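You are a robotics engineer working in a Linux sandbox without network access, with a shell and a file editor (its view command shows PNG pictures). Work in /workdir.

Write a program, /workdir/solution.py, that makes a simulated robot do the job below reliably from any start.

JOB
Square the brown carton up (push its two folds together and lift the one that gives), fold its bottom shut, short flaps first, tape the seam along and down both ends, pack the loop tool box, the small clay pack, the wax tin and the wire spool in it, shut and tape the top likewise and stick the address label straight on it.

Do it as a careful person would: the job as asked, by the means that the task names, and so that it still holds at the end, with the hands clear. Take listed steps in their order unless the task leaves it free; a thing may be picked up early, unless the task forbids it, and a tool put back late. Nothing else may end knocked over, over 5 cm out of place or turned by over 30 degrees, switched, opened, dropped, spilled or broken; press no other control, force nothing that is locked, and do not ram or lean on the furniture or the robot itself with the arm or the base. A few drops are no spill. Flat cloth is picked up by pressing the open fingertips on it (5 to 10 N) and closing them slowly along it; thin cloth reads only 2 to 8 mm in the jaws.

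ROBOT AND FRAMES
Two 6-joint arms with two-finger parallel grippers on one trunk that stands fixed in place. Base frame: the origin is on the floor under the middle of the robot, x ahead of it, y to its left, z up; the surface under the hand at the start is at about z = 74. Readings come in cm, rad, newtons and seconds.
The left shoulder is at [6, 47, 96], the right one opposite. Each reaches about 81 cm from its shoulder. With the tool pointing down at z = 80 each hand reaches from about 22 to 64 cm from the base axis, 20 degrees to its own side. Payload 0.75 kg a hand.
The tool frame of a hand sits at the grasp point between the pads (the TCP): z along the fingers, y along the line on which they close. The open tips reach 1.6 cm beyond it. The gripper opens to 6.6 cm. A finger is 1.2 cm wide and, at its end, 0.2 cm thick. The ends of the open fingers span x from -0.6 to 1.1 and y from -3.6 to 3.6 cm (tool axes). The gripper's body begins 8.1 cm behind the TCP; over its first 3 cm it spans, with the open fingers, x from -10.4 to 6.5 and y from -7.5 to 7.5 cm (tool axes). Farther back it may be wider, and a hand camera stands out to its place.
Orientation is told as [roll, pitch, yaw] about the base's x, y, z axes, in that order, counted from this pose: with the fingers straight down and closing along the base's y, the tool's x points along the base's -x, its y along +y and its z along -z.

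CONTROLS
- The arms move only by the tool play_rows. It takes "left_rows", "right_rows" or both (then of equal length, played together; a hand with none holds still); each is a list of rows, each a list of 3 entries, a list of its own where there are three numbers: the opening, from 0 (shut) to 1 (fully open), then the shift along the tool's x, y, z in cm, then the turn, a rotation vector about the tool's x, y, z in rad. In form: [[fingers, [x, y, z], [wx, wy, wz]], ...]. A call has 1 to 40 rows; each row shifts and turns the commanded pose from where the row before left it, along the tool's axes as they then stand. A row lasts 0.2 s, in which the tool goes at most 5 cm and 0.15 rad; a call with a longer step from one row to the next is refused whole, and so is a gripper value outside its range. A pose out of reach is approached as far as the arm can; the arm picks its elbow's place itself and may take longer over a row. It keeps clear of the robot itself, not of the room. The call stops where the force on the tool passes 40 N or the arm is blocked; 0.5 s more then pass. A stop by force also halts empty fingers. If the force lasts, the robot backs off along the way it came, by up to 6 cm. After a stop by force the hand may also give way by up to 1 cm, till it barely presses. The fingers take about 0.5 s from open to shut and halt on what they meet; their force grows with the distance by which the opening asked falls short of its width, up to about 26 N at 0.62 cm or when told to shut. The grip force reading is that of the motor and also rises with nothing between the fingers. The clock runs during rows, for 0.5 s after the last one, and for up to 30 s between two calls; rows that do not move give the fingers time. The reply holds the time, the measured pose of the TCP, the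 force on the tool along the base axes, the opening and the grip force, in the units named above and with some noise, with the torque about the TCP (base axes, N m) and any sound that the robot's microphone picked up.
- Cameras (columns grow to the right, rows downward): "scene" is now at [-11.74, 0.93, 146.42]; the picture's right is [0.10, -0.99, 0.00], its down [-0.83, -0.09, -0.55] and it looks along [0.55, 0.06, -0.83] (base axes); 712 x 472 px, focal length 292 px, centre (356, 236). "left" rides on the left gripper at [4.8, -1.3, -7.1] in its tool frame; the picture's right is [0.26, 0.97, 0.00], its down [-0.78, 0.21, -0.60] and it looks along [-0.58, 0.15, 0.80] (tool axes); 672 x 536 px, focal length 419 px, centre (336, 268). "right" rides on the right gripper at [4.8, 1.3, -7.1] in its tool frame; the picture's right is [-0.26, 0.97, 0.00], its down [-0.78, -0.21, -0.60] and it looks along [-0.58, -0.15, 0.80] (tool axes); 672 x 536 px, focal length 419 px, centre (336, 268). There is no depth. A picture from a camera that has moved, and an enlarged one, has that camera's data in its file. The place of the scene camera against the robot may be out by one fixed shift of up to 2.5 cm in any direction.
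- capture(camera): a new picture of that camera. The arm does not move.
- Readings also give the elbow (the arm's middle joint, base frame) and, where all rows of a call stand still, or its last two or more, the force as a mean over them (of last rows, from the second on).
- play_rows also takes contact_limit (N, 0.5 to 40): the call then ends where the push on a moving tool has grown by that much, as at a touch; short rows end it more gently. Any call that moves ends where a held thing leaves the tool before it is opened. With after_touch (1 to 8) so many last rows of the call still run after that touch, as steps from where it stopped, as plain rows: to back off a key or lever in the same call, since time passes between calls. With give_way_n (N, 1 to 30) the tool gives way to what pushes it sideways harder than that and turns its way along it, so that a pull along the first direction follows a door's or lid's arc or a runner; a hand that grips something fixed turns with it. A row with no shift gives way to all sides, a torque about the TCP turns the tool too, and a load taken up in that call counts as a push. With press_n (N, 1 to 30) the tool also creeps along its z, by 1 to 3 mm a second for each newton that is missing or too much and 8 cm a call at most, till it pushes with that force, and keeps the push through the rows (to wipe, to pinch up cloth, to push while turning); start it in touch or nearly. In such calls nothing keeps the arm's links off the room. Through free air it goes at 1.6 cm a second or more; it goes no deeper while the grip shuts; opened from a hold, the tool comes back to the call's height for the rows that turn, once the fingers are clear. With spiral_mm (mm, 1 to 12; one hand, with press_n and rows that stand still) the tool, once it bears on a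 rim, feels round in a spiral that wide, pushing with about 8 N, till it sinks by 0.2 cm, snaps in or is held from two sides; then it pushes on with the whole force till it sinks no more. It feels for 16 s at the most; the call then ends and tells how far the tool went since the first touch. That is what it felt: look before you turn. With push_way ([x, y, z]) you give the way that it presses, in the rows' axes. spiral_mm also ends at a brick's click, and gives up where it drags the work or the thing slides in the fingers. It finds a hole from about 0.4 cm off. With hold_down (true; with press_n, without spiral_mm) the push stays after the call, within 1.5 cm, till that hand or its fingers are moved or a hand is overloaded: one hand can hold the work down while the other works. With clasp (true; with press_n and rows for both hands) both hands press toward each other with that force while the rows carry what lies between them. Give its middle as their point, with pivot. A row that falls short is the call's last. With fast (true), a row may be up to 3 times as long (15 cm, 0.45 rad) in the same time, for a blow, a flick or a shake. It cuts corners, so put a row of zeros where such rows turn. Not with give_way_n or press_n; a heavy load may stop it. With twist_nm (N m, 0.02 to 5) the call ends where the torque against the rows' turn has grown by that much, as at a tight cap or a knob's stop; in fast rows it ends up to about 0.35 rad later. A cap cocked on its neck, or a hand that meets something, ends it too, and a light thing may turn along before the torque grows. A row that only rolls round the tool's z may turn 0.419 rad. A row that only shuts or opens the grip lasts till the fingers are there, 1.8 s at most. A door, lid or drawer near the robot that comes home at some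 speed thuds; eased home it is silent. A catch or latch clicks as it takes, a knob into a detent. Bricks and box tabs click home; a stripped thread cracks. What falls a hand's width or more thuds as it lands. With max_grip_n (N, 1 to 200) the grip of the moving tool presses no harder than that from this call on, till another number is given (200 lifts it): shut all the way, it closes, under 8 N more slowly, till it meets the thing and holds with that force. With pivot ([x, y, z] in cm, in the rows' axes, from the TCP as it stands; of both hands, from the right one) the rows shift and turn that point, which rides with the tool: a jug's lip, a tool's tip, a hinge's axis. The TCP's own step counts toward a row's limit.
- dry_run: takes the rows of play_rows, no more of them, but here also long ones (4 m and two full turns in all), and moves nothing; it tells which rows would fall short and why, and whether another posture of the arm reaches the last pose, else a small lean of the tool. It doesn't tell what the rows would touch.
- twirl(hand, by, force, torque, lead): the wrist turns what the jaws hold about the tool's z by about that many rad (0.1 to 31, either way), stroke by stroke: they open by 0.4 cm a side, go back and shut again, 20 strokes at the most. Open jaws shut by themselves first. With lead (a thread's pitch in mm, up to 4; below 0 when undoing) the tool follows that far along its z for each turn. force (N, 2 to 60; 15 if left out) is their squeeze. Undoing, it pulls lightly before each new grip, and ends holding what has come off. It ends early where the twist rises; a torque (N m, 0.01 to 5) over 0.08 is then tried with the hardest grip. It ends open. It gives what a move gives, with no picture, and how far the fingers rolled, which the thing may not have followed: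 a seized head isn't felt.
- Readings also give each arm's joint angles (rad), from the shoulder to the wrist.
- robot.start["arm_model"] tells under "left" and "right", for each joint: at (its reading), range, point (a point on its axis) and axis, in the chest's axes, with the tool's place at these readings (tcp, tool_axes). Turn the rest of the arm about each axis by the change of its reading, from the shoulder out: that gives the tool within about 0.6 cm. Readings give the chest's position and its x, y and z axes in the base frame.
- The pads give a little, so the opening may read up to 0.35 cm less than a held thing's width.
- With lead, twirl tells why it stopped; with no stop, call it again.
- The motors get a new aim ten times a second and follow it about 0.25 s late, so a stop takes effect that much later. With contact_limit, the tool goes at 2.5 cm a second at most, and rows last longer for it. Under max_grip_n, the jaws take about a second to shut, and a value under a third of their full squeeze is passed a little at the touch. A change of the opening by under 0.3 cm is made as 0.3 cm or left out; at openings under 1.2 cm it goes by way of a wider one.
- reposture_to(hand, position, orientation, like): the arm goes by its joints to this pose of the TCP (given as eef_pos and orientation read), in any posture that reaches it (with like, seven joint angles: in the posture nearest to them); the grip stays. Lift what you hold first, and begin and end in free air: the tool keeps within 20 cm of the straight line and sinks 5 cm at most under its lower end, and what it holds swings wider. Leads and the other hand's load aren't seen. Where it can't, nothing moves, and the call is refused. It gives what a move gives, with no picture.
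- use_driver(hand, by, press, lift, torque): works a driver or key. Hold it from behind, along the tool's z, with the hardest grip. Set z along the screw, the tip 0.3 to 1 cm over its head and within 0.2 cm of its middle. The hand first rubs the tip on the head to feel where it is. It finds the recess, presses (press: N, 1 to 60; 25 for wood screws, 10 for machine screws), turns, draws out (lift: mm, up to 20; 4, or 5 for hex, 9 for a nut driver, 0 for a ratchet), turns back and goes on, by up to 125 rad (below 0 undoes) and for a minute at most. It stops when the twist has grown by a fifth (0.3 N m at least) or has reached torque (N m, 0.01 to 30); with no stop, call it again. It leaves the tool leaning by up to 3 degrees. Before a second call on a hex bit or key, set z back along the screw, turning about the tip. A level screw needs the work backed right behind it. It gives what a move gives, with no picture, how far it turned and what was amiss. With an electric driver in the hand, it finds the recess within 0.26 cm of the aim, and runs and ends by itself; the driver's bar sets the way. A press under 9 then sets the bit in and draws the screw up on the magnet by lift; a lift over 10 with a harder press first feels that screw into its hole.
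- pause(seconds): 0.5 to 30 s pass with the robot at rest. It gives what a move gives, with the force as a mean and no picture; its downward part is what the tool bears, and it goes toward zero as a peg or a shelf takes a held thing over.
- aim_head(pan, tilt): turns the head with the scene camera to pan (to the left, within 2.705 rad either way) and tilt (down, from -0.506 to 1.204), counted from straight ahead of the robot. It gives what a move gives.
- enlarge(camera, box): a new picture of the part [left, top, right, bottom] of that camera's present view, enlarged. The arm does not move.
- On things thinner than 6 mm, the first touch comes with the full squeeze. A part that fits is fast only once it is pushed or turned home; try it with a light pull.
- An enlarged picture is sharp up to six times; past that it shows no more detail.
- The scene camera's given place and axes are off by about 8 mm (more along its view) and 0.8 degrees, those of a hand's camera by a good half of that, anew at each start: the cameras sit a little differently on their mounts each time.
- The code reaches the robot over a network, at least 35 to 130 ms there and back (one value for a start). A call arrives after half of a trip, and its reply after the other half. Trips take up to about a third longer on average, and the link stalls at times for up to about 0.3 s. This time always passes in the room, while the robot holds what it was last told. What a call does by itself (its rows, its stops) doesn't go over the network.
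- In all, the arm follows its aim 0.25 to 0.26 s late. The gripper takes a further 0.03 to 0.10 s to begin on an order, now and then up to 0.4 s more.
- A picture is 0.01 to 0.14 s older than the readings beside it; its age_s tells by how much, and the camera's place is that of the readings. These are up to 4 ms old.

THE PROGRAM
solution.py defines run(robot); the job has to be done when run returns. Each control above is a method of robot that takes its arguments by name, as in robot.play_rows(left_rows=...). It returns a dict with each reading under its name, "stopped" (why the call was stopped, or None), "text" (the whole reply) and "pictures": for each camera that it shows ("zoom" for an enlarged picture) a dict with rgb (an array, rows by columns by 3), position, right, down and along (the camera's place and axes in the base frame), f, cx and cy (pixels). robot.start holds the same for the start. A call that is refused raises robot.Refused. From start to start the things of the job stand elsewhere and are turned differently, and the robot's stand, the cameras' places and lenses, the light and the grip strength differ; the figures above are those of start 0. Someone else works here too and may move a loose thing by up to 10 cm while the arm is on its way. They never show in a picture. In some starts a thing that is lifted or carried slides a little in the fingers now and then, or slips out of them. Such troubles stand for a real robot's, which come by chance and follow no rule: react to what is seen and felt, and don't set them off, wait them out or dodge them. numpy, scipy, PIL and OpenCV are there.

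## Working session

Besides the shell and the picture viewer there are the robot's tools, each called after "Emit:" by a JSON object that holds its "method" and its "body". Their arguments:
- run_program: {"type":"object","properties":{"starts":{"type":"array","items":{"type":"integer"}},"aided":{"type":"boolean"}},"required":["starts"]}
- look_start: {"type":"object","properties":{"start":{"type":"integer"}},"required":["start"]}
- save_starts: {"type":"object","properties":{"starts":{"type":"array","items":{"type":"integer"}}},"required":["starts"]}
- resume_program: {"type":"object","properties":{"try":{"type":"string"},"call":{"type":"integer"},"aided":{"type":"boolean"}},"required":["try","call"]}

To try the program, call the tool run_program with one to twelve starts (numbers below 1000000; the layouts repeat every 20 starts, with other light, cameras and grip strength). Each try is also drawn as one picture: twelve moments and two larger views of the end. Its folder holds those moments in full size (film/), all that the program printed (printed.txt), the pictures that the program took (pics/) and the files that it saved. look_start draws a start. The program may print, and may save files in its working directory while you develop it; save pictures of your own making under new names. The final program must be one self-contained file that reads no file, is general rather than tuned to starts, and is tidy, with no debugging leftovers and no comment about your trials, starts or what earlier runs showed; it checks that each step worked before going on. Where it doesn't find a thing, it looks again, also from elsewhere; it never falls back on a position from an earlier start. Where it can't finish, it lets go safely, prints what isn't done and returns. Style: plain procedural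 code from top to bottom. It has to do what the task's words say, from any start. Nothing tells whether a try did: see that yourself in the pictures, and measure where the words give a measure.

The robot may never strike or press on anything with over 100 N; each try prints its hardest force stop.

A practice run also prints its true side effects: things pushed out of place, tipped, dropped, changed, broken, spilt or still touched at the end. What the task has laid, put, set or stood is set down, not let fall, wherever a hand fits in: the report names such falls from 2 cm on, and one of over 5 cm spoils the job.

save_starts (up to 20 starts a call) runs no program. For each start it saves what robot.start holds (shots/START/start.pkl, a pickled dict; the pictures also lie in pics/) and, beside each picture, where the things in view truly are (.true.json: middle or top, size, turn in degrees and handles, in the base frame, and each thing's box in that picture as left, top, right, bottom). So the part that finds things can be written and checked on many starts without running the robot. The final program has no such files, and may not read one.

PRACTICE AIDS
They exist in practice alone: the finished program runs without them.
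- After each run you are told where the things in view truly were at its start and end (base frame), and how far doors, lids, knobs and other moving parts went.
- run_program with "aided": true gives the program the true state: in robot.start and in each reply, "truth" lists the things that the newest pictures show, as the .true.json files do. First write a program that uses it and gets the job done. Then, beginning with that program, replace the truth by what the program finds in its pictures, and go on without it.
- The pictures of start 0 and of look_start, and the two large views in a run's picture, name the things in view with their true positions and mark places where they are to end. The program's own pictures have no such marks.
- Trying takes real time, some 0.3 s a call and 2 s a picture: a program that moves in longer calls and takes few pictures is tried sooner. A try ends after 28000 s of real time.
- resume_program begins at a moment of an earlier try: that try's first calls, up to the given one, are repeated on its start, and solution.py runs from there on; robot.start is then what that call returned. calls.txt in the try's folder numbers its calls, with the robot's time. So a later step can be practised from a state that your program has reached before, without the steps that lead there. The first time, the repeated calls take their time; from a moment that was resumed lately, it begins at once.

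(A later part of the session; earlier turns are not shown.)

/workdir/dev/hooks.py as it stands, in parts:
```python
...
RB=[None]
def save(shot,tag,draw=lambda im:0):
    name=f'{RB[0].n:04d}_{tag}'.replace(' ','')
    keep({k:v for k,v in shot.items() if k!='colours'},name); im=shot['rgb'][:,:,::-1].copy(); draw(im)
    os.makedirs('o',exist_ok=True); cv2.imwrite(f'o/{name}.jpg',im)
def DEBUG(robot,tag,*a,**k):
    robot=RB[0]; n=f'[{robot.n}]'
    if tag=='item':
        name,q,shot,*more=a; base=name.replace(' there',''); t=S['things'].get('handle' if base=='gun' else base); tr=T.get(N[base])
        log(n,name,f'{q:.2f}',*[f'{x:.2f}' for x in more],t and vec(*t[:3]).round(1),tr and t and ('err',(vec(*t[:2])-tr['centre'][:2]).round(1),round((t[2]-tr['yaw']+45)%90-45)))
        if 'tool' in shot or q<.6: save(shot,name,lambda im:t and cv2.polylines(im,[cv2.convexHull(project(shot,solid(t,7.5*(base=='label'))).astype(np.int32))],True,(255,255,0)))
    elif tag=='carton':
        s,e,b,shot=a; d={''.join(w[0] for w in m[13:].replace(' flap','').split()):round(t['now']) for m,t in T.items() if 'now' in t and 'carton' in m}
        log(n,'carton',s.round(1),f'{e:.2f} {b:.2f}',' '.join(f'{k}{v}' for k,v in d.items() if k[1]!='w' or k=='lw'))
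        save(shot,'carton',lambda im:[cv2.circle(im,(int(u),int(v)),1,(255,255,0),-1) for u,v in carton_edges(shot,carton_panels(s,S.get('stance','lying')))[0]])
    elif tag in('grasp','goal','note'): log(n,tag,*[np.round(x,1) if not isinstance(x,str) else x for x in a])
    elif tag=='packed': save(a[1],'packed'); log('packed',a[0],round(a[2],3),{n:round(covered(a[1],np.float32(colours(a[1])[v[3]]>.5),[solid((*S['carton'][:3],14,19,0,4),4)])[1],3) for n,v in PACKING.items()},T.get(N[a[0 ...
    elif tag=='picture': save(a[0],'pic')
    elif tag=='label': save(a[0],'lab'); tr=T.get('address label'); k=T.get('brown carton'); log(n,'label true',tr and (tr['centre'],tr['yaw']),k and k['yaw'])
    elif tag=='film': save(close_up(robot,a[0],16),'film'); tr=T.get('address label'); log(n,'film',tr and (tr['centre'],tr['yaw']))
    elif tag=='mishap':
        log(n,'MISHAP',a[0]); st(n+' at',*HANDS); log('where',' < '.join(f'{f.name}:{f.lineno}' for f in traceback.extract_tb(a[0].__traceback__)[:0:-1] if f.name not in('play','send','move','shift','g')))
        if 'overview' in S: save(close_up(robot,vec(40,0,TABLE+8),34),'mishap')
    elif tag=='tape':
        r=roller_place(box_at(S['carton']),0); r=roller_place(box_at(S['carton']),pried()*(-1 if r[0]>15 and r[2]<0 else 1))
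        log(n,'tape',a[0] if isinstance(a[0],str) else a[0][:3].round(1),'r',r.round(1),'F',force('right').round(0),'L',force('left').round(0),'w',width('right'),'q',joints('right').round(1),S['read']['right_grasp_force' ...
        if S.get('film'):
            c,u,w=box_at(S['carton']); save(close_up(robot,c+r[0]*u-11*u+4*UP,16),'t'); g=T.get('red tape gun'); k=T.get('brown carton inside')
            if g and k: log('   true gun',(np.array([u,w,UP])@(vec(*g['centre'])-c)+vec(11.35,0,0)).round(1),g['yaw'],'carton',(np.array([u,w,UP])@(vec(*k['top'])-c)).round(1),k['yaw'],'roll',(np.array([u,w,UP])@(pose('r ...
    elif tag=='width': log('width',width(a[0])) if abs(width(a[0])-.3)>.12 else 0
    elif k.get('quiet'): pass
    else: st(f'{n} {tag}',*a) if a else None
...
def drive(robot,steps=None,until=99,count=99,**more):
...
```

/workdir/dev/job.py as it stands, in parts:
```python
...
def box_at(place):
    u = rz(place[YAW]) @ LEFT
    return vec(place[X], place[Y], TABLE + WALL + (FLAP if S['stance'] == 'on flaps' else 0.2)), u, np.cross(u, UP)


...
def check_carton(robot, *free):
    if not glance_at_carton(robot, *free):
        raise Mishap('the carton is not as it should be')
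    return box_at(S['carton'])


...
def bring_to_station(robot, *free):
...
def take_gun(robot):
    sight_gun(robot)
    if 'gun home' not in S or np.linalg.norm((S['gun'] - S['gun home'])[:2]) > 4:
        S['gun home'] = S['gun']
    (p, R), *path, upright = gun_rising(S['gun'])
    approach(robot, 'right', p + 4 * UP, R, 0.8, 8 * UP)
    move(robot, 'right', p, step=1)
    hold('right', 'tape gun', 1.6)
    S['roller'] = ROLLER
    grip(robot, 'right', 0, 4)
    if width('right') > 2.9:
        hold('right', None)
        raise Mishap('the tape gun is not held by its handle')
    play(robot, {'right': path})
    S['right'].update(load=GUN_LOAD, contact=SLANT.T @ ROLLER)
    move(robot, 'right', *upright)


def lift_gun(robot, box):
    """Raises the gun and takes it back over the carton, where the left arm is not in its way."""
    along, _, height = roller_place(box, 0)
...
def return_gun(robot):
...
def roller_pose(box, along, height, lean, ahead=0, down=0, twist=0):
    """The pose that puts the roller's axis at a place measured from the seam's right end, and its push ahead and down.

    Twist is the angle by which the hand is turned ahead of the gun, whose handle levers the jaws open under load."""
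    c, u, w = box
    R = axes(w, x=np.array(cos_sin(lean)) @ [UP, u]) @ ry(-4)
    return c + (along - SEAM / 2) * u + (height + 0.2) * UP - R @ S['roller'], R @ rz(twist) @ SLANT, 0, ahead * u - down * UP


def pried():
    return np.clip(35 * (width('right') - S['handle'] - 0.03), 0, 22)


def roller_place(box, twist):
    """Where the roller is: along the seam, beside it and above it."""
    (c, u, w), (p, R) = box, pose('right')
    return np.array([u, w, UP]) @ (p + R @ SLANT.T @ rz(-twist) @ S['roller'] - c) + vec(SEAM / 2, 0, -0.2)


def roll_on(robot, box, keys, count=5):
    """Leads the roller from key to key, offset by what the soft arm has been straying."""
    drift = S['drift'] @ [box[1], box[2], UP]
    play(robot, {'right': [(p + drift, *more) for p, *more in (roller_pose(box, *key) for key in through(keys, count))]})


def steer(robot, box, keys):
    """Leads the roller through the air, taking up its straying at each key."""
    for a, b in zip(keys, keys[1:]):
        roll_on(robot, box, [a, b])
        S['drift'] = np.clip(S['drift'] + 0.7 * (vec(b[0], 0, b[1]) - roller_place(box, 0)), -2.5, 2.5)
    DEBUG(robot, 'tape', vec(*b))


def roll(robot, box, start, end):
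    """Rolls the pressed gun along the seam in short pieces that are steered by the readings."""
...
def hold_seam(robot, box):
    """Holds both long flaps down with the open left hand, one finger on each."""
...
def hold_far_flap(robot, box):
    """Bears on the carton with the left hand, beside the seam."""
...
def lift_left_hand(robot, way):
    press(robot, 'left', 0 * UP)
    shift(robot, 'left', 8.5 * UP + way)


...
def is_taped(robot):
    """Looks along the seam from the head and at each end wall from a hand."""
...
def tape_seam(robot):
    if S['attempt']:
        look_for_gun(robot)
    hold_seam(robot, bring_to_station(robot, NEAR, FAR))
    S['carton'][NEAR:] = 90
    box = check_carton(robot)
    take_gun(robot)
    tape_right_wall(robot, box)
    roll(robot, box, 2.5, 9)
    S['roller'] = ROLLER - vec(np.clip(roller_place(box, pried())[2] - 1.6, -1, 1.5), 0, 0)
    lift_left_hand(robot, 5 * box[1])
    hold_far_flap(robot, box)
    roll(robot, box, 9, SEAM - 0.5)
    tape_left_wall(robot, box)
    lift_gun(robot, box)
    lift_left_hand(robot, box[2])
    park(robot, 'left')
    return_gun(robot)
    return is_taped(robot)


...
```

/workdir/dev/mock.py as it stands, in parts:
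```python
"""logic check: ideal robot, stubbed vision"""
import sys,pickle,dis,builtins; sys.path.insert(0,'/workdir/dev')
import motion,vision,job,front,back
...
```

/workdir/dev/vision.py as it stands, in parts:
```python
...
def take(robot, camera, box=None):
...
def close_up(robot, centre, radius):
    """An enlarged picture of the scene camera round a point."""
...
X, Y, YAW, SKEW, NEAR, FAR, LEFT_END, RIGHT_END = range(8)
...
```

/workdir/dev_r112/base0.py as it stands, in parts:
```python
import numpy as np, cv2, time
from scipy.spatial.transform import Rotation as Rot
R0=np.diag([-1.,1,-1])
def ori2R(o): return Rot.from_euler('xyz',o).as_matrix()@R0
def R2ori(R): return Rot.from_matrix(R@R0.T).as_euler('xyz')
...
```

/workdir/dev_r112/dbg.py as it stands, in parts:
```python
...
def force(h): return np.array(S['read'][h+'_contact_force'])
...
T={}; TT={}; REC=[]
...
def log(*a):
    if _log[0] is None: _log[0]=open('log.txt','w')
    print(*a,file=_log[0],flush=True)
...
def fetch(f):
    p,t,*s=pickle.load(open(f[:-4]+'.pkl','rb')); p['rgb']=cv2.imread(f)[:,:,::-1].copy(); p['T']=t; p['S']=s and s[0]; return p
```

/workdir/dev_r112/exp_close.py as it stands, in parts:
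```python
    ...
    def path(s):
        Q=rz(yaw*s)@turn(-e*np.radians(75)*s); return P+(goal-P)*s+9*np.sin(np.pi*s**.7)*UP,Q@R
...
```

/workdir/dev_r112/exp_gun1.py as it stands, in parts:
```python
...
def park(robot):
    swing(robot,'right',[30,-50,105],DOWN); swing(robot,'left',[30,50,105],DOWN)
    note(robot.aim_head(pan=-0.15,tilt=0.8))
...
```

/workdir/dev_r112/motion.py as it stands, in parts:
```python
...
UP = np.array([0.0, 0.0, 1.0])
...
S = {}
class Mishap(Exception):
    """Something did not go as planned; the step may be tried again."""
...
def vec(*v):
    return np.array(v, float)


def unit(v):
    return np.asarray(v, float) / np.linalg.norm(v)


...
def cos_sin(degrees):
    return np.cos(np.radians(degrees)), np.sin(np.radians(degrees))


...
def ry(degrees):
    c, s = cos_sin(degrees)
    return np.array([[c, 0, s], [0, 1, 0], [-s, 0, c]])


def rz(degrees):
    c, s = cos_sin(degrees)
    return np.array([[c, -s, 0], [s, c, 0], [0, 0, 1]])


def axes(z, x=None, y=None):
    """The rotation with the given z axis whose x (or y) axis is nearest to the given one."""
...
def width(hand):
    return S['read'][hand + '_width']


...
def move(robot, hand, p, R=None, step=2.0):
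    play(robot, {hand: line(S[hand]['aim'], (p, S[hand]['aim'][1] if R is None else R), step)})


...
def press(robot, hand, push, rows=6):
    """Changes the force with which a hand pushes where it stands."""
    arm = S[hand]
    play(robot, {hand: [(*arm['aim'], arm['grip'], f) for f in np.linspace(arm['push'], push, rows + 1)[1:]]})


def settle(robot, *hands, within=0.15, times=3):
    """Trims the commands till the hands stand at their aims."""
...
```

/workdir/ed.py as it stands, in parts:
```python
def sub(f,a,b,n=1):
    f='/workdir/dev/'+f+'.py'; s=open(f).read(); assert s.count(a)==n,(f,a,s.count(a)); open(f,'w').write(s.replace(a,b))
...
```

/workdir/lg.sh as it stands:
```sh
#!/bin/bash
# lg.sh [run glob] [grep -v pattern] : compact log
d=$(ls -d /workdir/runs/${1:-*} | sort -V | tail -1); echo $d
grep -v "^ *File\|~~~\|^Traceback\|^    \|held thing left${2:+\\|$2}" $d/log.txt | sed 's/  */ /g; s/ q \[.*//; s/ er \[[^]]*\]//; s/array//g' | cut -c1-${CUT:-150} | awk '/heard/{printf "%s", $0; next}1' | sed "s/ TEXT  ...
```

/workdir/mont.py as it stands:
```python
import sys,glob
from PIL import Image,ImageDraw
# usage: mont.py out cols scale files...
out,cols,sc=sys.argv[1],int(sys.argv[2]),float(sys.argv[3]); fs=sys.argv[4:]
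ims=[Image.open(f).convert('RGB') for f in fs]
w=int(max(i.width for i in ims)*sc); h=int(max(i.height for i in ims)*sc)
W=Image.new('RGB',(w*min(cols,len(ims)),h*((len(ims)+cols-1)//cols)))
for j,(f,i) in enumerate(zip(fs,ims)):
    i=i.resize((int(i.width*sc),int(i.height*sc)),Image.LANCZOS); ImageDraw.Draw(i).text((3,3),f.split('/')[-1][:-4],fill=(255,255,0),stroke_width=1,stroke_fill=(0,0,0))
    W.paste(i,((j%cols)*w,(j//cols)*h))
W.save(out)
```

```bash
cd /workdir; python3 - <<'E'
s=open('dev/hooks.py').read()
s=s.replace("c,u,w=box_at(S['carton']); save(close_up(robot,c+r[0]*u-11*u+4*UP,16),'t');","c,u,w=box_at(S['carton']); save(take(robot,'right'),'g'); save(close_up(robot,c+r[0]*u-11*u+4*UP,16),'t');")
s=s.replace("    elif tag=='width'","    elif tag=='gunpic': S.get('film') and save(take(robot,'right'),'g')\n    elif tag=='width'")
open('dev/hooks.py','w').write(s)
s=open('dev/job.py').read()
s=s.replace("""        raise Mishap('the tape gun is not held by its handle')
""","""        raise Mishap('the tape gun is not held by its handle')
    DEBUG(robot, 'gunpic')
""").replace("""    move(robot, 'right', *upright)


def lift_gun""","""    move(robot, 'right', *upright)
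    DEBUG(robot, 'gunpic')


def lift_gun""")
open('dev/job.py','w').write(s)
E
grep -n "def take" -A14 dev/vision.py; grep -n "def colours" -A28 dev/vision.py; grep -n "def find_gun" -B2 -A32 dev/vision.py
```

```text
21:def take(robot, camera, box=None):
22-    if camera in HANDS:
23-        note(robot.pause(seconds=0.5))
24-    if box is None:
25-        shot = dict(note(robot.capture(camera=camera))['pictures'][camera])
26-    else:
27-        shot = dict(note(robot.enlarge(camera=camera, box=box))['pictures']['zoom'])
28-    if camera in HANDS:
29-        shot.update(tool=read_pose(camera), joints=read_joints(camera))
30-    shot['pose'] = camera_pose(camera, shot)
31-    return shot
32-
33-
34-def project(shot, points, at=None):
35-    place, R = shot['pose'] if at is None else at
130:def colours(shot):
131-    """For each colour, an image that runs from -1 where it is surely absent to 1 where it surely is."""
132-    if 'colours' not in shot:
133-        rgb = balanced(shot)
134-        level = rgb.mean(2)
135-        r, g, b = np.moveaxis(rgb / (level[..., None] + 0.15), 2, 0)
136-        bright, warm = ramp(level, 1.35, 1.75), ramp(r - b, 0.12, 0.28)
137-        red, green = ramp(r - 1.7 * g, 0, 0.5), ramp(g - np.maximum(r, b), 0.1, 0.3)
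138-        blue = np.minimum(ramp(b - np.maximum(r, g), 0.15, 0.45), ramp(rgb[..., 2], 0.4, 0.8))
139-        shot['colours'] = dict(
140-            red=np.maximum(red, np.minimum(bright, 0)), green=np.maximum(green, np.minimum(bright, 0)),
141-            blue=np.maximum(blue, np.minimum(bright, 0)), orange=ramp(r - b, 0.85, 1.2),
142-            cream=np.minimum(np.maximum(bright, np.minimum(warm, 0.5)), -np.maximum(green, ramp(r - 2.2 * g, 0, 0.5))),
143-            white=np.minimum(ramp(level, 0.4, 2), ramp(r - b, 0.6, 0.3)),
144-            pale=np.minimum(np.minimum(ramp(r - b, 0.6, 0.4), -green), ramp(shot['rgb'].mean(2), 40, 80)),
145-            yellow=np.minimum(ramp(g - b, 0.5, 0.8), ramp(r - g, 0.6, 0.4)),
146-            brown=np.maximum(ramp(r - b, 0.2, 0.5), -np.clip((level - 0.35) / 0.25, 0.1, 1)),
147-            shades=np.dstack([np.log(level + 0.1), 0.7 * (r - b)]))
148-    return shot['colours']
149-
150-
151-# ---------------------------------------------------------------- the flat carton and the calibration
152-
153-def flat_model(place):
154-    """The edges of the flaps that lie on top of the flat carton at (x, y, yaw) of its middle."""
155-    edges, half, slot = [], (LENGTH + WIDTH) / 2, 0.27
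156-    for s in (1, -1):
157-        for a, b, root, za, zb in ((WIDTH - half + slot, half - slot, WALL / 2, 1.22, 1.22),
158-                                   (slot - half, WIDTH - half - slot, SHORT_WALL / 2, 0.71, 1.21)):
398-
399-
400:def find_gun(shot, centre, radius):
401-    """Finds the tape gun; its place is that of the grip on its handle."""
402-    def parts(place):
403-        return [solid((*beyond(place, *offset), *size), foot) for offset, size, foot in GUN.values()]
404-
405-    orange = colours(shot)['orange']
406-    match, roll = spot(shot, orange, GUN['roll'][1], TABLE + 4, centre, radius)
407-    places = [beyond((*roll[:2], yaw), *np.negative(GUN['roll'][0])) for yaw in range(-90, 91, 4)]
408-    place = fit_solids(shot, orange, parts, max(places, key=lambda x: covered(shot, orange, parts(x))[0]))
409-    found = match > 0.55 and covered(shot, orange, parts(place)[1:])[1] > 0.2
410-    if found:
411-        S['gun'] = place
412-        S['things'].update({name: (*beyond(place, *offset), *size) for name, (offset, size, _) in GUN.items()})
413-    DEBUG(None, 'item', 'gun', match, shot)
414-    return found
415-
416-
417-def find_tub(shot, centre, radius):
418-    match, place = spot(shot, colours(shot)['yellow'], TUB, TABLE + TUB[3], centre, radius, hollow=1)
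419-    if match > 0.25:
420-        S['things']['tub'] = (*place, *TUB)
421-    return match > 0.25
422-
423-
424-def table_edge(shot):
425-    """The x of the table's front edge: its brown rim, or the robot's own deck where that hides it."""
426-    view, grid = plan_view(shot, colours(shot)['brown'], TABLE, (28, 15), 30)
427-    brown = np.nanpercentile(view[44:76], 35, axis=1)
428-    return grid[44 + brown.argmax(), 0, 0] + 1 if brown.max() > 0 else 22
429-
430-
431-# ---------------------------------------------------------------- the opened carton
432-# Its state is its place, its skew and the angles of the four upper flaps, counted inward from upright.
```

Emit:
{"method": "resume_program", "body": {"try": "113_start39", "call": 602, "aided": true}}

```text
start 39: the program ran to its end; ended at 1456 s after 118 calls; force stops 0; side effects: none; picture: runs/116_start39/film.png
truly, at the start (base frame, cm): loop tool box middle [62.6, 32.0, 75.2], turned 79.0 degrees; brown carton inside top [44.1, -5.1, 81.8], turned -126.0 degrees; small clay pack middle [45.7, 31.7, 75.6], turned 161.0 degrees; wax tin middle [28.1, 27.8, 75.3], turned 97.0 degrees; wire spool middle [31.7, 13.7, 75.7], turned 171.0 degrees; address label middle [53.5, 15.0, 81.5], turned -76.0 degrees; brown carton back bottom flap middle [31.7, -14.6, 75.1], turned to 0.0 degrees (shut 90.0, open 0.0); brown carton front bottom flap middle [40.5, -2.5, 74.2], turned to 0.0 degrees (shut 90.0, open 0.0); brown carton back wall middle [38.7, -19.7, 75.1], turned to 178.0 degrees (shut 90.0, open 0.0); brown carton left bottom flap middle [42.9, 0.1, 74.8], turned to 0.0 degrees (shut 90.0, open 0.0); lid middle [41.0, 47.5, 84.6], turned -90.0 degrees; brown carton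 left wall middle [49.6, -4.7, 74.8], turned to 2.0 degrees (shut 90.0, open 0.0); shellac tub middle [41.0, 47.5, 79.4], turned -90.0 degrees; brown carton back top flap middle [45.7, -24.8, 75.1], turned to 0.0 degrees (shut 90.0, open 0.0); label feeder middle [56.0, 15.7, 77.7], turned -76.0 degrees; brown carton front top flap middle [54.5, -12.7, 74.2], turned to 0.0 degrees (shut 90.0, open 0.0)
truly, at the end (base frame, cm): brown carton middle [42.0, -8.7, 79.0], turned -72.0 degrees; loop tool box middle [37.8, -11.0, 75.9], turned 108.0 degrees; wax tin middle [31.6, -12.1, 79.2], turned -173.0 degrees; wire spool middle [38.6, -9.7, 78.8], turned -121.0 degrees; address label middle [53.5, 15.0, 81.5], turned -76.0 degrees; lid middle [41.0, 47.5, 84.6], turned -90.0 degrees; lid middle [41.0, -67.0, 84.6], turned -90.0 degrees; shellac tub middle [41.0, 47.5, 79.4], turned -90.0 degrees; clay slip tub middle [41.0, -67.0, 79.4], turned -90.0 degrees; red tape gun middle [45.7, -42.7, 76.9], turned 5.0 degrees
truly, parts that move: brown carton back bottom flap turns from 90 (shut) to 0 (open) degrees: 0 at the start, 0 to 0 on the way, 0 at the end; brown carton front bottom flap turns from 90 (shut) to 0 (open) degrees: 0 at the start, 0 to 0 on the way, 0 at the end; brown carton back wall turns from 90 (shut) to 0 (open) degrees: 178 at the start, 91.6 to 178 on the way, 91.7 at the end; brown carton left bottom flap turns from 90 (shut) to 0 (open) degrees: 0 at the start, 0 to 0 on the way, 0 at the end; brown carton left wall turns from 90 (shut) to 0 (open) degrees: 2 at the start, 2 to 88.4 on the way, 88.3 at the end; brown carton back top flap turns from 90 (shut) to 0 (open) degrees: 0 at the start, 0 to 90.5 on the way, 53.1 at the end; brown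 carton front top flap turns from 90 (shut) to 0 (open) degrees: 0 at the start, 0 to 90.7 on the way, 53.6 at the end; brown carton left top flap turns from 90 (shut) to 0 (open) degrees: 97.7 at the start, 97.7 to 100.1 on the way, 97.7 at the end
FAILED tape the top
```

```bash
cd /workdir; CUT=260 ./lg.sh 116_* | grep -v "carton \[.* 0\.[0-9][0-9] [01]\.\|gun 0" | sed 's/ F \[.*w / w /; s/ roll \[[^]]*\]//' | head -22; ls runs/116_start39/s/*_g.png; python3 mont.py v/a.png 4 0.55 $(ls runs/116_start39/s/*_g.png | head -8)
```

```text
/workdir/runs/116_start39
[635] tape [ -1.6 -4.5 -32. ] r [-1.6 0.1 -4.4] w 2.19
 [639] rip, snap, rip, snap[639] tape wall r [ 2.3 -0.3 6.8] w 2.24
[644] tape down r [2.6 0.3 2.2] w 2.19
[650] tape [9. 1.2 7. ] r [8.9 0.1 2.2] w 2.19
[666] tape [22.2 1.2 7. ] r [21.7 0. 1.6] w 2.21
[673] tape [24.4 -2. 55. ] r [24.5 -0. -2. ] w 2.19
[678] tape wall r [18.7 0.1 9.5] w 3.02
[683] tape wall r [18.6 0.7 9.7] w 3.02
 [688] rip, snap, rip[688] tape wall r [18.4 -0.3 9.4] w 2.94
 [692] rip[692] tape cut r [28.4 -0.4 -6.3] w 2.81
[712] note tint [-0.2 -0.1 -0.2 -0.2 -0.1 -0.1 -0.1 -0.1 0.1]
[715] note tint [0.4 2.4 2.8]
[719] note tint [-0. -0.1 3.2]
== FAILED 16 tape the top tries 1 call 720 t 1456.1 gun [45.7, -42.7] 5.0
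runs/116_start39/s/0625_g.png
runs/116_start39/s/0629_g.png
runs/116_start39/s/0637_g.png
runs/116_start39/s/0641_g.png
runs/116_start39/s/0646_g.png
runs/116_start39/s/0652_g.png
runs/116_start39/s/0668_g.png
runs/116_start39/s/0675_g.png
runs/116_start39/s/0680_g.png
runs/116_start39/s/0685_g.png
runs/116_start39/s/0690_g.png
runs/116_start39/s/0694_g.png
```

View /workdir/v/a.png

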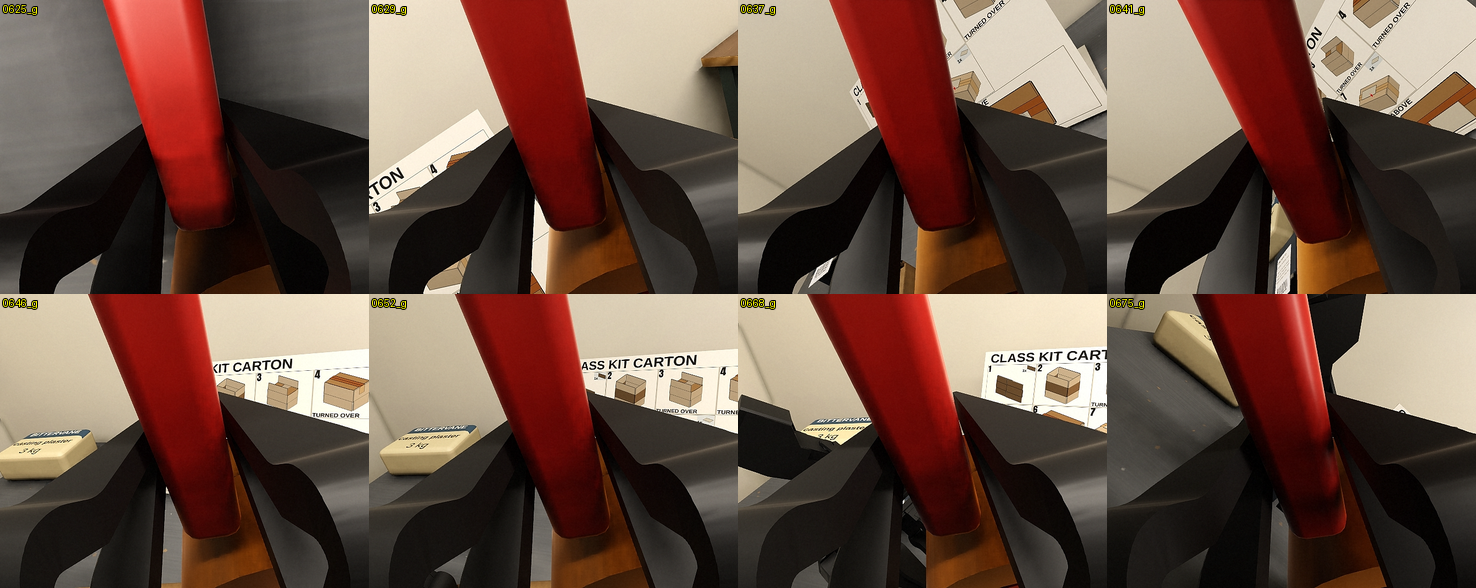

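```bash
cd /workdir; sed -n 1,129p dev/vision.py
```

```text
from motion import *

LENGTH, WIDTH, WALL, SHORT_WALL, FLAP, BOARD = 22.0, 15.0, 9.6, 8.8, 7.62, 0.35
LENS = {'left': vec(4.8, -1.3, -7.1), 'right': vec(4.8, 1.3, -7.1)}
FACING = {'left': axes([-0.58, 0.15, 0.8], x=[0.26, 0.97, 0]), 'right': axes([-0.58, -0.15, 0.8], x=[-0.26, 0.97, 0])}


# ---------------------------------------------------------------- pictures

def camera_pose(camera, shot, offset=None, mount=None):
    """Where a camera truly was for a picture, given the errors of the joints and of its mount."""
    place, R = shot['position'], axes(shot['along'], x=shot['right'])
    mount = S[camera]['mount'] if mount is None else mount
    if camera == 'scene':
        return place + mount[:3], turn(mount[3:]) @ R
    offset = S[camera]['offset'] if offset is None else offset
    (p0, R0), (p1, R1) = shot['tool'], fk(camera, shot['joints'] + offset)
    return p1 + R1 @ (R0.T @ (place - p0) + mount[:3]), R1 @ turn(mount[3:]) @ R0.T @ R


def take(robot, camera, box=None):
    if camera in HANDS:
        note(robot.pause(seconds=0.5))
    if box is None:
        shot = dict(note(robot.capture(camera=camera))['pictures'][camera])
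    else:
        shot = dict(note(robot.enlarge(camera=camera, box=box))['pictures']['zoom'])
    if camera in HANDS:
        shot.update(tool=read_pose(camera), joints=read_joints(camera))
    shot['pose'] = camera_pose(camera, shot)
    return shot


def project(shot, points, at=None):
    place, R = shot['pose'] if at is None else at
    d = (np.asarray(points, float) - place) @ R
    return shot['f'] * d[..., :2] / np.maximum(d[..., 2:], 0.5) + vec(shot['cx'], shot['cy'])


def close_up(robot, centre, radius):
    """An enlarged picture of the scene camera round a point."""
    whole = S['overview']
    u, v = project(whole, centre)
    r = radius * whole['f'] / ((centre - whole['pose'][0]) @ whole['pose'][1][:, 2])
    rows, columns = whole['rgb'].shape[:2]
    box = np.clip([u - 1.5 * r, v - r, u + 1.5 * r, v + r], 0, [columns, rows, columns, rows])
    return take(robot, 'scene', [int(b) for b in box])


def plan_view(shot, image, z, centre, radius):
    """An image as if all lay at height z and was seen from above, and the place of each half centimetre in it."""
    steps = np.arange(-radius, radius, 0.5)
    grid = np.stack(np.meshgrid(centre[0] + steps, centre[1] + steps, z, indexing='ij'), -1)[:, :, 0]
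    uv = project(shot, grid).astype(np.float32) - 0.5
    return cv2.remap(image, uv[..., 0], uv[..., 1], cv2.INTER_LINEAR, borderValue=np.nan), grid


def find_edges(shot, channel, points, along, inward, reach, at=None, least=0.06):
    """Seeks the step in a channel across each point of a model's edges: image points, normals, found."""
    uv = project(shot, points, at)
    tangent = project(shot, points + 0.1 * along, at) - uv
    normal = tangent[:, ::-1] * vec(-1, 1) / np.linalg.norm(tangent, axis=1, keepdims=True)
    normal *= -np.sign(((project(shot, points + 0.1 * inward, at) - uv) * normal).sum(1, keepdims=True))
    steps = np.arange(-reach - 2, reach + 2.01, 0.25)
    probes = uv[:, None] + steps[None, :, None] * normal[:, None] - 0.5
    values = map_coordinates(channel, [probes[..., 1], probes[..., 0]], order=1, cval=np.nan)
    steps = steps[4:-4]
    fall = np.nan_to_num(values[:, :-8] - values[:, 8:]) * (1 - 0.3 * np.abs(steps) / reach)
    peak = fall.max(1, keepdims=True)
    near = np.clip(fall.argmax(1)[:, None] + np.arange(-4, 5), 0, len(steps) - 1)
    share = np.maximum(np.take_along_axis(fall, near, 1) - 0.5 * peak, 0) + 1e-9
    return uv + normal * ((steps[near] * share).sum(1) / share.sum(1))[:, None], normal, peak[:, 0] > least


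def edge_points(edges, spacing=1.2):
    """Points, directions and inward directions along edges given as (from, to, inward)."""
    rows = []
    for a, b, inward in np.array(edges, float):
        count = max(2, int(np.linalg.norm(b - a) / spacing))
        rows += [(a + (b - a) * t, unit(b - a), inward) for t in np.arange(1, count + 1) / (count + 1)]
    return np.array(rows).transpose(1, 0, 2)


def climb(score, x, steps, halvings):
    """Pattern search for the greatest score; a step of zero keeps that value fixed."""
    x, best = np.array(x, float), score(x)
    for size in 0.5 ** np.arange(halvings + 1):
        for _ in range(12):
            start = x
            for step in np.diag(steps)[np.nonzero(steps)[0]] * size:
                best, x = max([(best, x)] + [(score(y), y) for y in (x + step, x - step)], key=first)
            if x is start:
                break
            best, x = max([(best, x), (score(2 * x - start), 2 * x - start)], key=first)
    return x, best


def paint(shot, image, solids, value):
    """Fills the outlines of convex solids, each given by its corners."""
    for corners in solids:
        uv = np.clip(project(shot, corners) - 0.5, -3000, 3000)
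        cv2.fillConvexPoly(image, cv2.convexHull((16 * uv).astype(np.int32)), value, shift=4)
    return image


def covered(shot, image, solids):
    """The sum and the mean of an image over the outlines of some solids."""
    mask = paint(shot, np.zeros(image.shape, np.uint8), solids, 1)
    mean = cv2.mean(image, mask)[0]
    return mean * cv2.countNonZero(mask), mean


def balanced(shot):
    """The picture in units of the grey table's colour."""
    grid = np.stack(np.meshgrid(np.arange(30, 62), np.arange(-40, 42), TABLE), -1).reshape(-1, 3)
    rgb = cv2.GaussianBlur(shot['rgb'].astype(np.float32), (0, 0), 0.8)
    uv = project(shot, grid).astype(int)
    some = rgb[tuple(uv[((uv >= 0) & (uv < rgb.shape[1::-1])).all(1)].T[::-1])]
    grey = some[np.ptp(some, axis=1) < 0.28 * some.mean(1)]
    if len(grey) < 20:
        return rgb / 90
    level = grey.mean(1)
    return rgb / np.median(grey[np.abs(level / np.percentile(level, 72) - 1.05) < 0.2], axis=0)


def ramp(image, low, high):
    return np.clip(2 * (image - low) / (high - low) - 1, -1, 1).astype(np.float32)
```

```bash
cd /workdir; cat > /tmp/hm.py <<'E'
import sys,glob; sys.path.insert(0,'/workdir/dev')
from dbg import *
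from scipy.stats import theilslopes
def edges(shot,rows):
    r,g,b=np.moveaxis(cv2.GaussianBlur(shot['rgb'].astype(np.float32),(0,0),1),2,0)
    red=r-2*g+b
    n,lab,st,_=cv2.connectedComponentsWithStats(np.uint8(red>0.25*r+5))
    m=lab[rows]==1+st[1:,4].argmax()
    out=[]
    for side,u in((1,m.argmax(1)),(-1,m.shape[1]-1-m[:,::-1].argmax(1))):
        near=np.clip(u[:,None]+np.arange(-4,5),1,m.shape[1]-2)
        rise=np.maximum(side*(red[rows[:,None],near+1]-red[rows[:,None],near-1]),0.01)**3
        uu=(near*rise).sum(1)/rise.sum(1)
        k,c=theilslopes(uu,rows,method='joint')[:2]
        out.append((k,c,np.median(np.abs(uu-k*rows-c))))
    return out
for f in sorted(glob.glob(sys.argv[1]+'/s/*_g.png')):
    shot=fetch(f); p,R=shot['tool']; C=R.T@axes(shot['along'],x=shot['right']); o=R.T@(shot['position']-p)
    line=f[-10:-6]
    for rows in (np.arange(4,170,2),np.arange(4,380,3)):
        E=edges(shot,rows)
        N=[C@unit([1,-k,-(c+.5-.5*k+k*shot['cy']-shot['cx'])/shot['f']]) for k,c,_ in E]
        d=unit(np.cross(*N)); d*=np.sign(d[0]); half=np.arccos(N[0]@N[1])/2
        mid=unit(N[0]-N[1]); mid*=np.sign(mid[2]); D=1.15/np.sin(half); P=o+D*mid; P=P-d*P[0]/d[0]
        line+=f'  slant {np.degrees(np.arctan2(d[2],d[0])):5.1f} pry {np.degrees(np.arcsin(d[1])):5.1f} at {P[1]:5.2f} {P[2]:5.2f} res {E[0][2]:.2f} {E[1][2]:.2f}'
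    g=shot['T'].get('red tape gun')
    print(line,g and g.get('tilt'))
E
python3 /tmp/hm.py runs/116_start39; grep "true gun" runs/116_start39/log.txt | head -3;  grep "true gun" runs/115_start39/log.txt | head -3
```

```text
0625  slant  11.1 pry   1.9 at  0.25 -1.55 res 0.04 0.07  slant  17.8 pry  -0.3 at  0.39 -2.00 res 0.06 4.85 0
0629  slant   7.7 pry  -0.1 at  0.24 -1.34 res 0.03 0.04  slant   8.2 pry  -0.2 at  0.24 -1.38 res 0.08 0.24 89
0637  slant   7.2 pry   0.0 at  0.24 -1.32 res 0.04 0.12  slant   7.9 pry  -0.2 at  0.26 -1.37 res 0.11 0.31 91
0641  slant   0.6 pry  -2.1 at  0.17 -1.22 res 0.05 0.22  slant   3.8 pry  -3.4 at  0.25 -1.42 res 0.11 1.34 93
0646  slant   3.7 pry   0.4 at  0.34 -1.31 res 0.05 0.05  slant  32.8 pry  -9.6 at  1.08 -3.35 res 0.11 9.27 96
0652  slant   3.2 pry   0.2 at  0.33 -1.32 res 0.06 0.07  slant  25.1 pry  -7.7 at  0.87 -2.79 res 0.10 10.62 96
0668  slant   1.9 pry  -2.5 at  0.34 -1.38 res 0.10 0.14  slant  26.6 pry -12.3 at  1.07 -3.09 res 0.15 9.53 98
0675  slant   2.1 pry   0.9 at  0.38 -1.36 res 0.09 0.16  slant  29.5 pry  -9.3 at  1.08 -3.18 res 0.50 10.83 95
0680  slant  -1.1 pry  25.1 at  0.53 -1.30 res 0.36 0.10  slant  13.7 pry  24.8 at  0.50 -2.22 res 1.01 7.34 90
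0685  slant   2.2 pry  24.7 at  0.57 -1.32 res 0.37 0.08  slant  17.9 pry  23.7 at  0.56 -2.29 res 1.47 7.52 88
0690  slant   8.6 pry  25.0 at  0.44 -1.60 res 0.89 0.09  slant  19.7 pry  22.4 at  0.54 -2.32 res 1.73 7.35 86
0694  slant   4.3 pry  21.2 at  0.48 -1.39 res 0.19 0.11  slant  14.6 pry  20.5 at  0.49 -2.02 res 0.37 5.17 93
   true gun [-13.3   0.2   4.9] 103.0 carton [-0.   0.4 -9. ] -77.0 roll [-12.1  -0.8   1. ] handle [-16.9   0.2  13.7] tilt 90 tcp [-14.2   0.4   9.6]
   true gun [-10.9   0.5  12. ] 95.0 carton [-0.   0.4 -9. ] -77.0 roll [-9.  -1.2  9.4] handle [-16.1  -0.4  19.9] tilt 94 tcp [-13.4   0.1  17.1]
   true gun [-0.9  0.4 16. ] -34.0 carton [-0.   0.4 -9. ] -77.0 roll [-2.2 -1.  13.1] handle [ 1.8 -0.6 25. ] tilt 96 tcp [ 1.5  0.1 21.2]
```

```bash
cd /workdir; cat ed.py; cat > /tmp/e.py <<'E'
from ed import *
sub('vision','''def find_tub(''','''def handle_in_hand(shot):
    """From the two long edges of the held gun's red handle: its slant in the jaws, and how deep its near face lies."""
    r, g, b = np.moveaxis(cv2.GaussianBlur(shot['rgb'][:160].astype(np.float32), (0, 0), 1), 2, 0)
    red, rows, (p, R), planes = r - 2 * g + b, np.arange(160), shot['tool'], []
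    _, labels, stats, _ = cv2.connectedComponentsWithStats(np.uint8(red > 0.25 * r + 5))
    if stats[1:, cv2.CC_STAT_AREA].max(initial=0) < 8000:
        raise Mishap('the handle of the tape gun is not seen in the hand')
    handle = labels == 1 + stats[1:, cv2.CC_STAT_AREA].argmax()
    for side, columns in ((1, handle.argmax(1)), (-1, red.shape[1] - 1 - handle[:, ::-1].argmax(1))):
        near = np.clip(columns[:, None] + np.arange(-4, 5), 1, red.shape[1] - 2)
        rise = np.maximum(side * (red[rows[:, None], near + 1] - red[rows[:, None], near - 1]), 0.01) ** 3
        slope, start, *_ = theilslopes((near * rise).sum(1) / rise.sum(1) - shot['cx'], rows - shot['cy'], method='joint')
        planes.append(R.T @ axes(shot['along'], x=shot['right']) @ unit([1, -slope, -start / shot['f']]))
    along, between = np.cross(*planes), planes[1] - planes[0]
    face = R.T @ (shot['position'] - p) + 2.3 * between * np.sign(between[2]) / (between @ between)
    return np.degrees(np.arctan(-along[2] / -along[0])), face[2] - face[0] * along[2] / along[0]


def find_tub(''')
sub('vision','np.arctan(-along[2] / -along[0])','np.arctan(along[2] / along[0])')
sub('motion','from scipy.spatial.transform import Rotation as Rot\n','from scipy.spatial.transform import Rotation as Rot\nfrom scipy.stats import theilslopes\n')
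sub('job',"""    S['roller'] = ROLLER
""","""    S.update(roller=ROLLER.copy(), slant=ry(8))
""")
sub('job',"""    R = axes(w, x=np.array(cos_sin(lean)) @ [UP, u]) @ ry(-4)
    return c + (along - SEAM / 2) * u + (height + 0.2) * UP - R @ S['roller'], R @ rz(twist) @ SLANT, 0, ahead * u - down * UP
""","""    R = axes(w, x=np.array(cos_sin(lean)) @ [UP, u])
    return c + (along - SEAM / 2) * u + (height + 0.2) * UP - R @ S['roller'], R @ rz(twist) @ S['slant'], 0, ahead * u - down * UP


def sense_gun(robot):
    \"\"\"Sees how the gun has settled in the jaws, in which it swings like a stiff pendulum.\"\"\"
    slant, depth = handle_in_hand(take(robot, 'right'))
    DEBUG(robot, 'note', 'slant', slant, 10 * depth)
    S['slant'], S['roller'][2] = ry(np.clip(slant, -6, 16)), np.clip(depth + 2.1, -0.3, 2)
""")
sub('job',"R @ SLANT.T @ rz(-twist)","R @ S['slant'].T @ rz(-twist)")
sub('job',"""    S['roller'] = ROLLER - vec(np.clip(roller_place(box, pried())[2] - 1.6, -1, 1.5), 0, 0)
""","""    S['roller'][0] -= np.clip(roller_place(box, pried())[2] - 1.6, -1, 1.5)
""")
E
PYTHONPATH=/workdir python3 /tmp/e.py; cat > /tmp/hm2.py <<'E'
import sys,glob; sys.path.insert(0,'/workdir/dev')
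from dbg import *
for f in sorted(glob.glob(sys.argv[1]+'/s/*_g.png')): print(f[-10:-6],np.round(handle_in_hand(fetch(f)),2),end='; ')
E
python3 /tmp/hm2.py runs/116_start39; cat dev/mock.py | head -70
```

```text
def sub(f,a,b,n=1):
    f='/workdir/dev/'+f+'.py'; s=open(f).read(); assert s.count(a)==n,(f,a,s.count(a)); open(f,'w').write(s.replace(a,b))
def redef(f,name,text):
    import re
    f='/workdir/dev/'+f+'.py'; s=open(f).read(); a=s.index('\ndef '+name+'(')+1
    m=re.compile(r'\n\n\n(?=\S)').search(s,a); b=m.start()+1 if m else len(s)
    t=text.strip('\n')
    open(f,'w').write(s[:a]+t+'\n'+s[b:] if t else s[:a]+s[b+2:])
0625 [11.15 -1.56]; 0629 [ 7.7  -1.34]; 0637 [ 7.27 -1.32]; 0641 [ 0.71 -1.23]; 0646 [ 3.68 -1.3 ]; 0652 [ 3.23 -1.32]; 0668 [ 1.95 -1.38]; 0675 [ 2.08 -1.35]; 0680 [-1.28 -1.28]; 0685 [ 1.73 -1.29]; 0690 [ 7.79 -1.54]; 0694 [ 3.98 -1.36]; """logic check: ideal robot, stubbed vision"""
import sys,pickle,dis,builtins; sys.path.insert(0,'/workdir/dev')
import motion,vision,job,front,back
from back import *
from layouts import things
MODS=(motion,vision,job,front,back)
def undefined():
    for m in MODS:
        def walk(c):
            for i in dis.get_instructions(c):
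                if i.opname in('LOAD_GLOBAL',) and not hasattr(m,i.argval) and not hasattr(builtins,i.argval): print('UNDEFINED',m.__name__,c.co_name,i.argval)
            for k in c.co_consts:
                if hasattr(k,'co_code'): walk(k)
        walk(compile(open(m.__file__).read(),m.__file__,'exec'))
def why(q):
    o={f'lo{i}':q[i]-Q_LOW[i] for i in range(6)}|{f'hi{i}':Q_HIGH[i]-q[i] for i in range(6)}|{'reach':q[2]-.45,'sing':abs(q[4])-.15,'bent':2-q[4]}
    k=min(o,key=o.get); return o[k],k
class Rb:
    class Refused(Exception): pass
    def __init__(s,k):
        s.start=pickle.load(open(f'/workdir/shots/{k}/start.pkl','rb')); s.n=0; s.rows=0
    def rep(s):
        r=dict(stopped=None,text='heard: rip'); s.n+=1
        for h in HANDS:
            if 'q' not in S[h]: return s.start
            q=S[h]['q']; p,R=fk(h,q); held=S[h]['holds']
            r.update({h+'_eef_pos':p,h+'_orientation':Rot.from_matrix(R@DOWN.T).as_euler('xyz'),h+'_joint angles':np.insert(q,2,0),h+'_grasp_force':22,h+'_width':{'flap':.3,'tape gun':2.2,'label':0}.get(held,3.5 if held else S[h]['grip']*6.6)})
        return r
    def play_rows(s,**k): s.rows+=len(k.get('left_rows',k.get('right_rows'))); return s.rep()
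    def reposture_to(s,hand,like,**k):
        if 'q' in S[hand]: S[hand]['q']=np.delete(like,2)
        return s.rep() if all('q' in S.get(h,{}) for h in HANDS) else s.start
    def pause(s,**k): return s.rep()
W={}
def setall(**k):
    for m in MODS:
        for n,f in k.items(): setattr(m,n,f)
cmd=motion.command
def command(h,q):
    s=why(q)
    if np.abs(q-S[h]['q']).max()>1: s=min(s,(-1,'spin'))
    fr=sys._getframe(2)
    while fr.f_code.co_name in('move','shift','swing','approach','withdraw','settle','grip','press','roll_on','both','steer'): fr=fr.f_back
    key=(fr.f_code.co_name,h); W[key]=min(W.get(key,(9,'')),s); return cmd(h,q)
def sim(k):
    T=things(k); N={'loop tool box':'loop tool box','clay pack':'small clay pack','wire spool':'wire spool','wax tin':'wax tin'}
    ox,oy=np.array(T.get('lid',T.get('shellac tub'))['centre'][:2])-[46,52.5]
    c=T['brown carton inside']; e=rz(c['yaw']); flat=vec(*(np.array(c['top'][:2])+4.2*e[:2,1]+7.5*e[:2,0]),c['yaw'])
    def cal(r): S['scene']={}; park(r,*HANDS); return flat
    def fi(shot,name,*a):
        if name not in S['things']: t=T.get(N[name],dict(centre=[64+ox,35+oy],yaw=0)); S['things'][name]=(*t['centre'][:2],t['yaw'],*ITEMS[name][0])
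        return True
    def fl(*a):
        t=T['address label']; p=vec(*t['centre'][:2],t['yaw']%180-90); S['things'].update(label=(*p,*LABEL),feeder=(*beyond(p,2),*FEEDER)); return True
    def fg(*a):
        p=S['gun']=vec(39.6+ox,-40.6+oy,10); S['things'].update({n:(*beyond(p,*o),*s) for n,(o,s,_) in GUN.items()}); return True
    def ft(*a): S['things']['tub']=(46+ox,52.5+oy,0,*TUB)
    def fc(shot,g,stance,free):
        g=g.copy(); f=sys._getframe(2).f_code.co_name if sys._getframe(1).f_code.co_name=='<genexpr>' else sys._getframe(1).f_code.co_name
        if f in('wall_angle','<genexpr>','max'): return g,1-abs(g[3]+15)/200,1
        if f=='find_stance': return g,float(stance==['on flaps','lying','on bottom'][S['attempt']]),1
        return g,1,1
    wa=front.__dict__.setdefault('wa0',front.wall_angle)
    def wang(r): wa(r); S['flat']=S['goal']; S['carton'][3]=0; S['carton'][:3]=beyond(S['goal'],-7.5)+vec(0,0,90); return [0,70,86][S['attempt']]
    setall(colours=lambda s:__import__('collections').defaultdict(lambda:np.ones(3)),spot_label=lambda s,c,r,h,*a:(vec(*c[:2],101) if h<8 or 'skew' in S else None),calibrate=cal,find_item=fi,find_label=fl,find_gun=fg,find_tub=ft,fit_carton=fc,take=lambda *a:{},close_up=lambda *a:{},table_edge=lambda s:26+ox,
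           find_flat=lambda r,g:flat if S.setdefault('ff',[]).append(1) or len(S['ff'])==1 else S['goal'],covered=lambda *a:(1,1),item_colour=lambda *a:0,shows_tape=lambda *a:True,command=command,wall_angle=wang)
    W.clear(); r=Rb(k); run(r); print(k,'calls',r.n,'rows',r.rows,'skew',S.get('skew'),' '.join(f'{a}/{h[0]}:{v[1]}{v[0]:.2f}' for (a,h),v in W.items() if v[0]<.08))
if __name__=='__main__':
    undefined()
    for k in eval(sys.argv[1]): sim(k)
```

```bash
cd /workdir; cat > dev/exp_twist.py <<'E'
from hooks import *
import hooks
def truth(robot,tag):
    robot=hooks.RB[0]; box=c,u,w=box_at(S['carton']); close_up(robot,c+roller_place(box,0)[0]*u-11*u+4*UP,16); g=T.get('red tape gun'); k=T.get('brown carton inside') or TT.get('brown carton inside')
    sl=handle_in_hand(take(robot,'right'))
    M=np.array([u,w,UP]); a=M@(vec(*g['centre'])-c); h=M@(vec(*g['handles'][0])-c)
    log(tag,'heard',''.join(x[0] for x in S['heard']),'w',width('right'),'slant',np.round(sl,1),'tilt',g['tilt'],'roller w',round(a[1]+(a[1]-h[1])*1.5-(M@(vec(*k['top'])-c))[1],1),'F',force('right').round(0)); S['heard'].clear()
def exp(robot,rights=(0,4,8,12,16),lefts=(0,4,8,12,16,20,25)):
    hold_seam(robot, bring_to_station(robot, NEAR, FAR))
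    S['carton'][NEAR:] = 90
    box = check_carton(robot)
    take_gun(robot)
    move(robot, 'right', *roller_pose(box, -3.2, -5.5, -32)[:2]); sense_gun(robot)
    move(robot, 'right', *roller_pose(box, -3.2, -5.5, -32)[:2])
    settle(robot, 'right')
    S.update(drift=np.zeros(3), handle=width('right'))
    S['right']['trim'] = np.zeros(6)
    steer(robot, box, [(-3.2, -5.5, -32), (-2.25, -4.5, -32), (-1.55, -4.5, -32)])
    S['drift'][0] = 0
    truth(robot,'before')
    for twist in rights:
        keys = [(-1.55, -4.5, -32, 0, 0, 0), (-1.25, -4.4, -32, 6, 0, 0.8 * twist), (-1.25, -2.1, -32, 6, 0, twist),(-1.25, 0, -32, 6, 0, twist), (-1.25, 3, -32, 3, 0, twist)]
        roll_on(robot, box, keys[:3], 4); ok='rip' in S['heard']; truth(robot,f'right {twist}')
        if ok: break
        roll_on(robot, box, [keys[2],(-2.2,-2.5,-32,0,0,0),keys[0]], 4)
    roll_on(robot, box, keys[2:], 4); truth(robot,'up')
    S['drift'][2] = 0
    roll_on(robot, box, [keys[-1], (0, 3, -32, 0, 0, pried() / 2), (2.5, 2.8, -12, 0, 0, 0), (2.5, 2.8, 7, 0, 0, 0)])
    sense_gun(robot)
    roll_on(robot, box, [(2.5, 2.8, 7, 0, 0, pried())]*2,3); truth(robot,'over')
    roll_on(robot, box, [(2.5, 2.8, 7, 0, 0, pried()), (2.5, 1.25, 7, 0, 13, pried())]); truth(robot,'down')
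    roll(robot, box, 2.5, 9); truth(robot,'9')
    S['roller'][0] -= np.clip(roller_place(box, pried())[2] - 1.6, -1, 1.5)
    lift_left_hand(robot, 5 * box[1])
    hold_far_flap(robot, box)
    roll(robot, box, 9, SEAM - 0.5); truth(robot,'22')
    wall, lean, S['drift'][0] = SEAM + 1.25, 55, 0
    roll_on(robot, box, [(SEAM - 0.5, 1.25, 7, 0, 13), (SEAM + 0.3, 2, 18, 0, 0)]); sense_gun(robot)
    roll_on(robot, box, [(SEAM + 0.3, 2, 18, 0, 0), (SEAM + 1.5, 1.6, 36, 0, 0)])
    steer(robot, box, [(SEAM + 1.5, 1.6, 36), (wall + 0.9, 0.3, 47), (wall + 0.7, -1.5, lean - 2), (wall + 0.5, -2, lean)])
    press(robot, 'left', -HOLD * UP, 3); truth(robot,'beside')
    for twist in lefts:
        keys = [(wall + 0.5, -2, lean, 0, 0, 0), (wall, -2.3, lean, -5, 0, -0.8 * twist), (wall, -3.6, lean, -5, 0, -twist), (wall, -5.2, lean, -5, 0, -twist)]
        roll_on(robot, box, keys); ok='rip' in S['heard']; truth(robot,f'left {twist}')
        if ok: break
        roll_on(robot, box, [keys[-1], (wall + 0.7, -4.6, lean, 0, 0, 0), keys[0]], 6)
    roll_on(robot, box, [keys[-1], (wall + 0.1, -5.2, lean - 6, -3, 0, -0.7 * twist), (wall + 0.3, -5.2, 32, -2, 0, -8)], 8); truth(robot,'cut')
    lift_gun(robot, box)
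    lift_left_hand(robot, box[2])
    park(robot, 'left')
    return_gun(robot)
    return is_taped(robot)
E
cat > solution.py <<'E'
import sys; sys.path.insert(0,'/workdir/dev')
from exp_twist import *
def run(robot): drive(robot,[('exp',exp,1)]*20,count=1)
E
```

```text
(no output)
```

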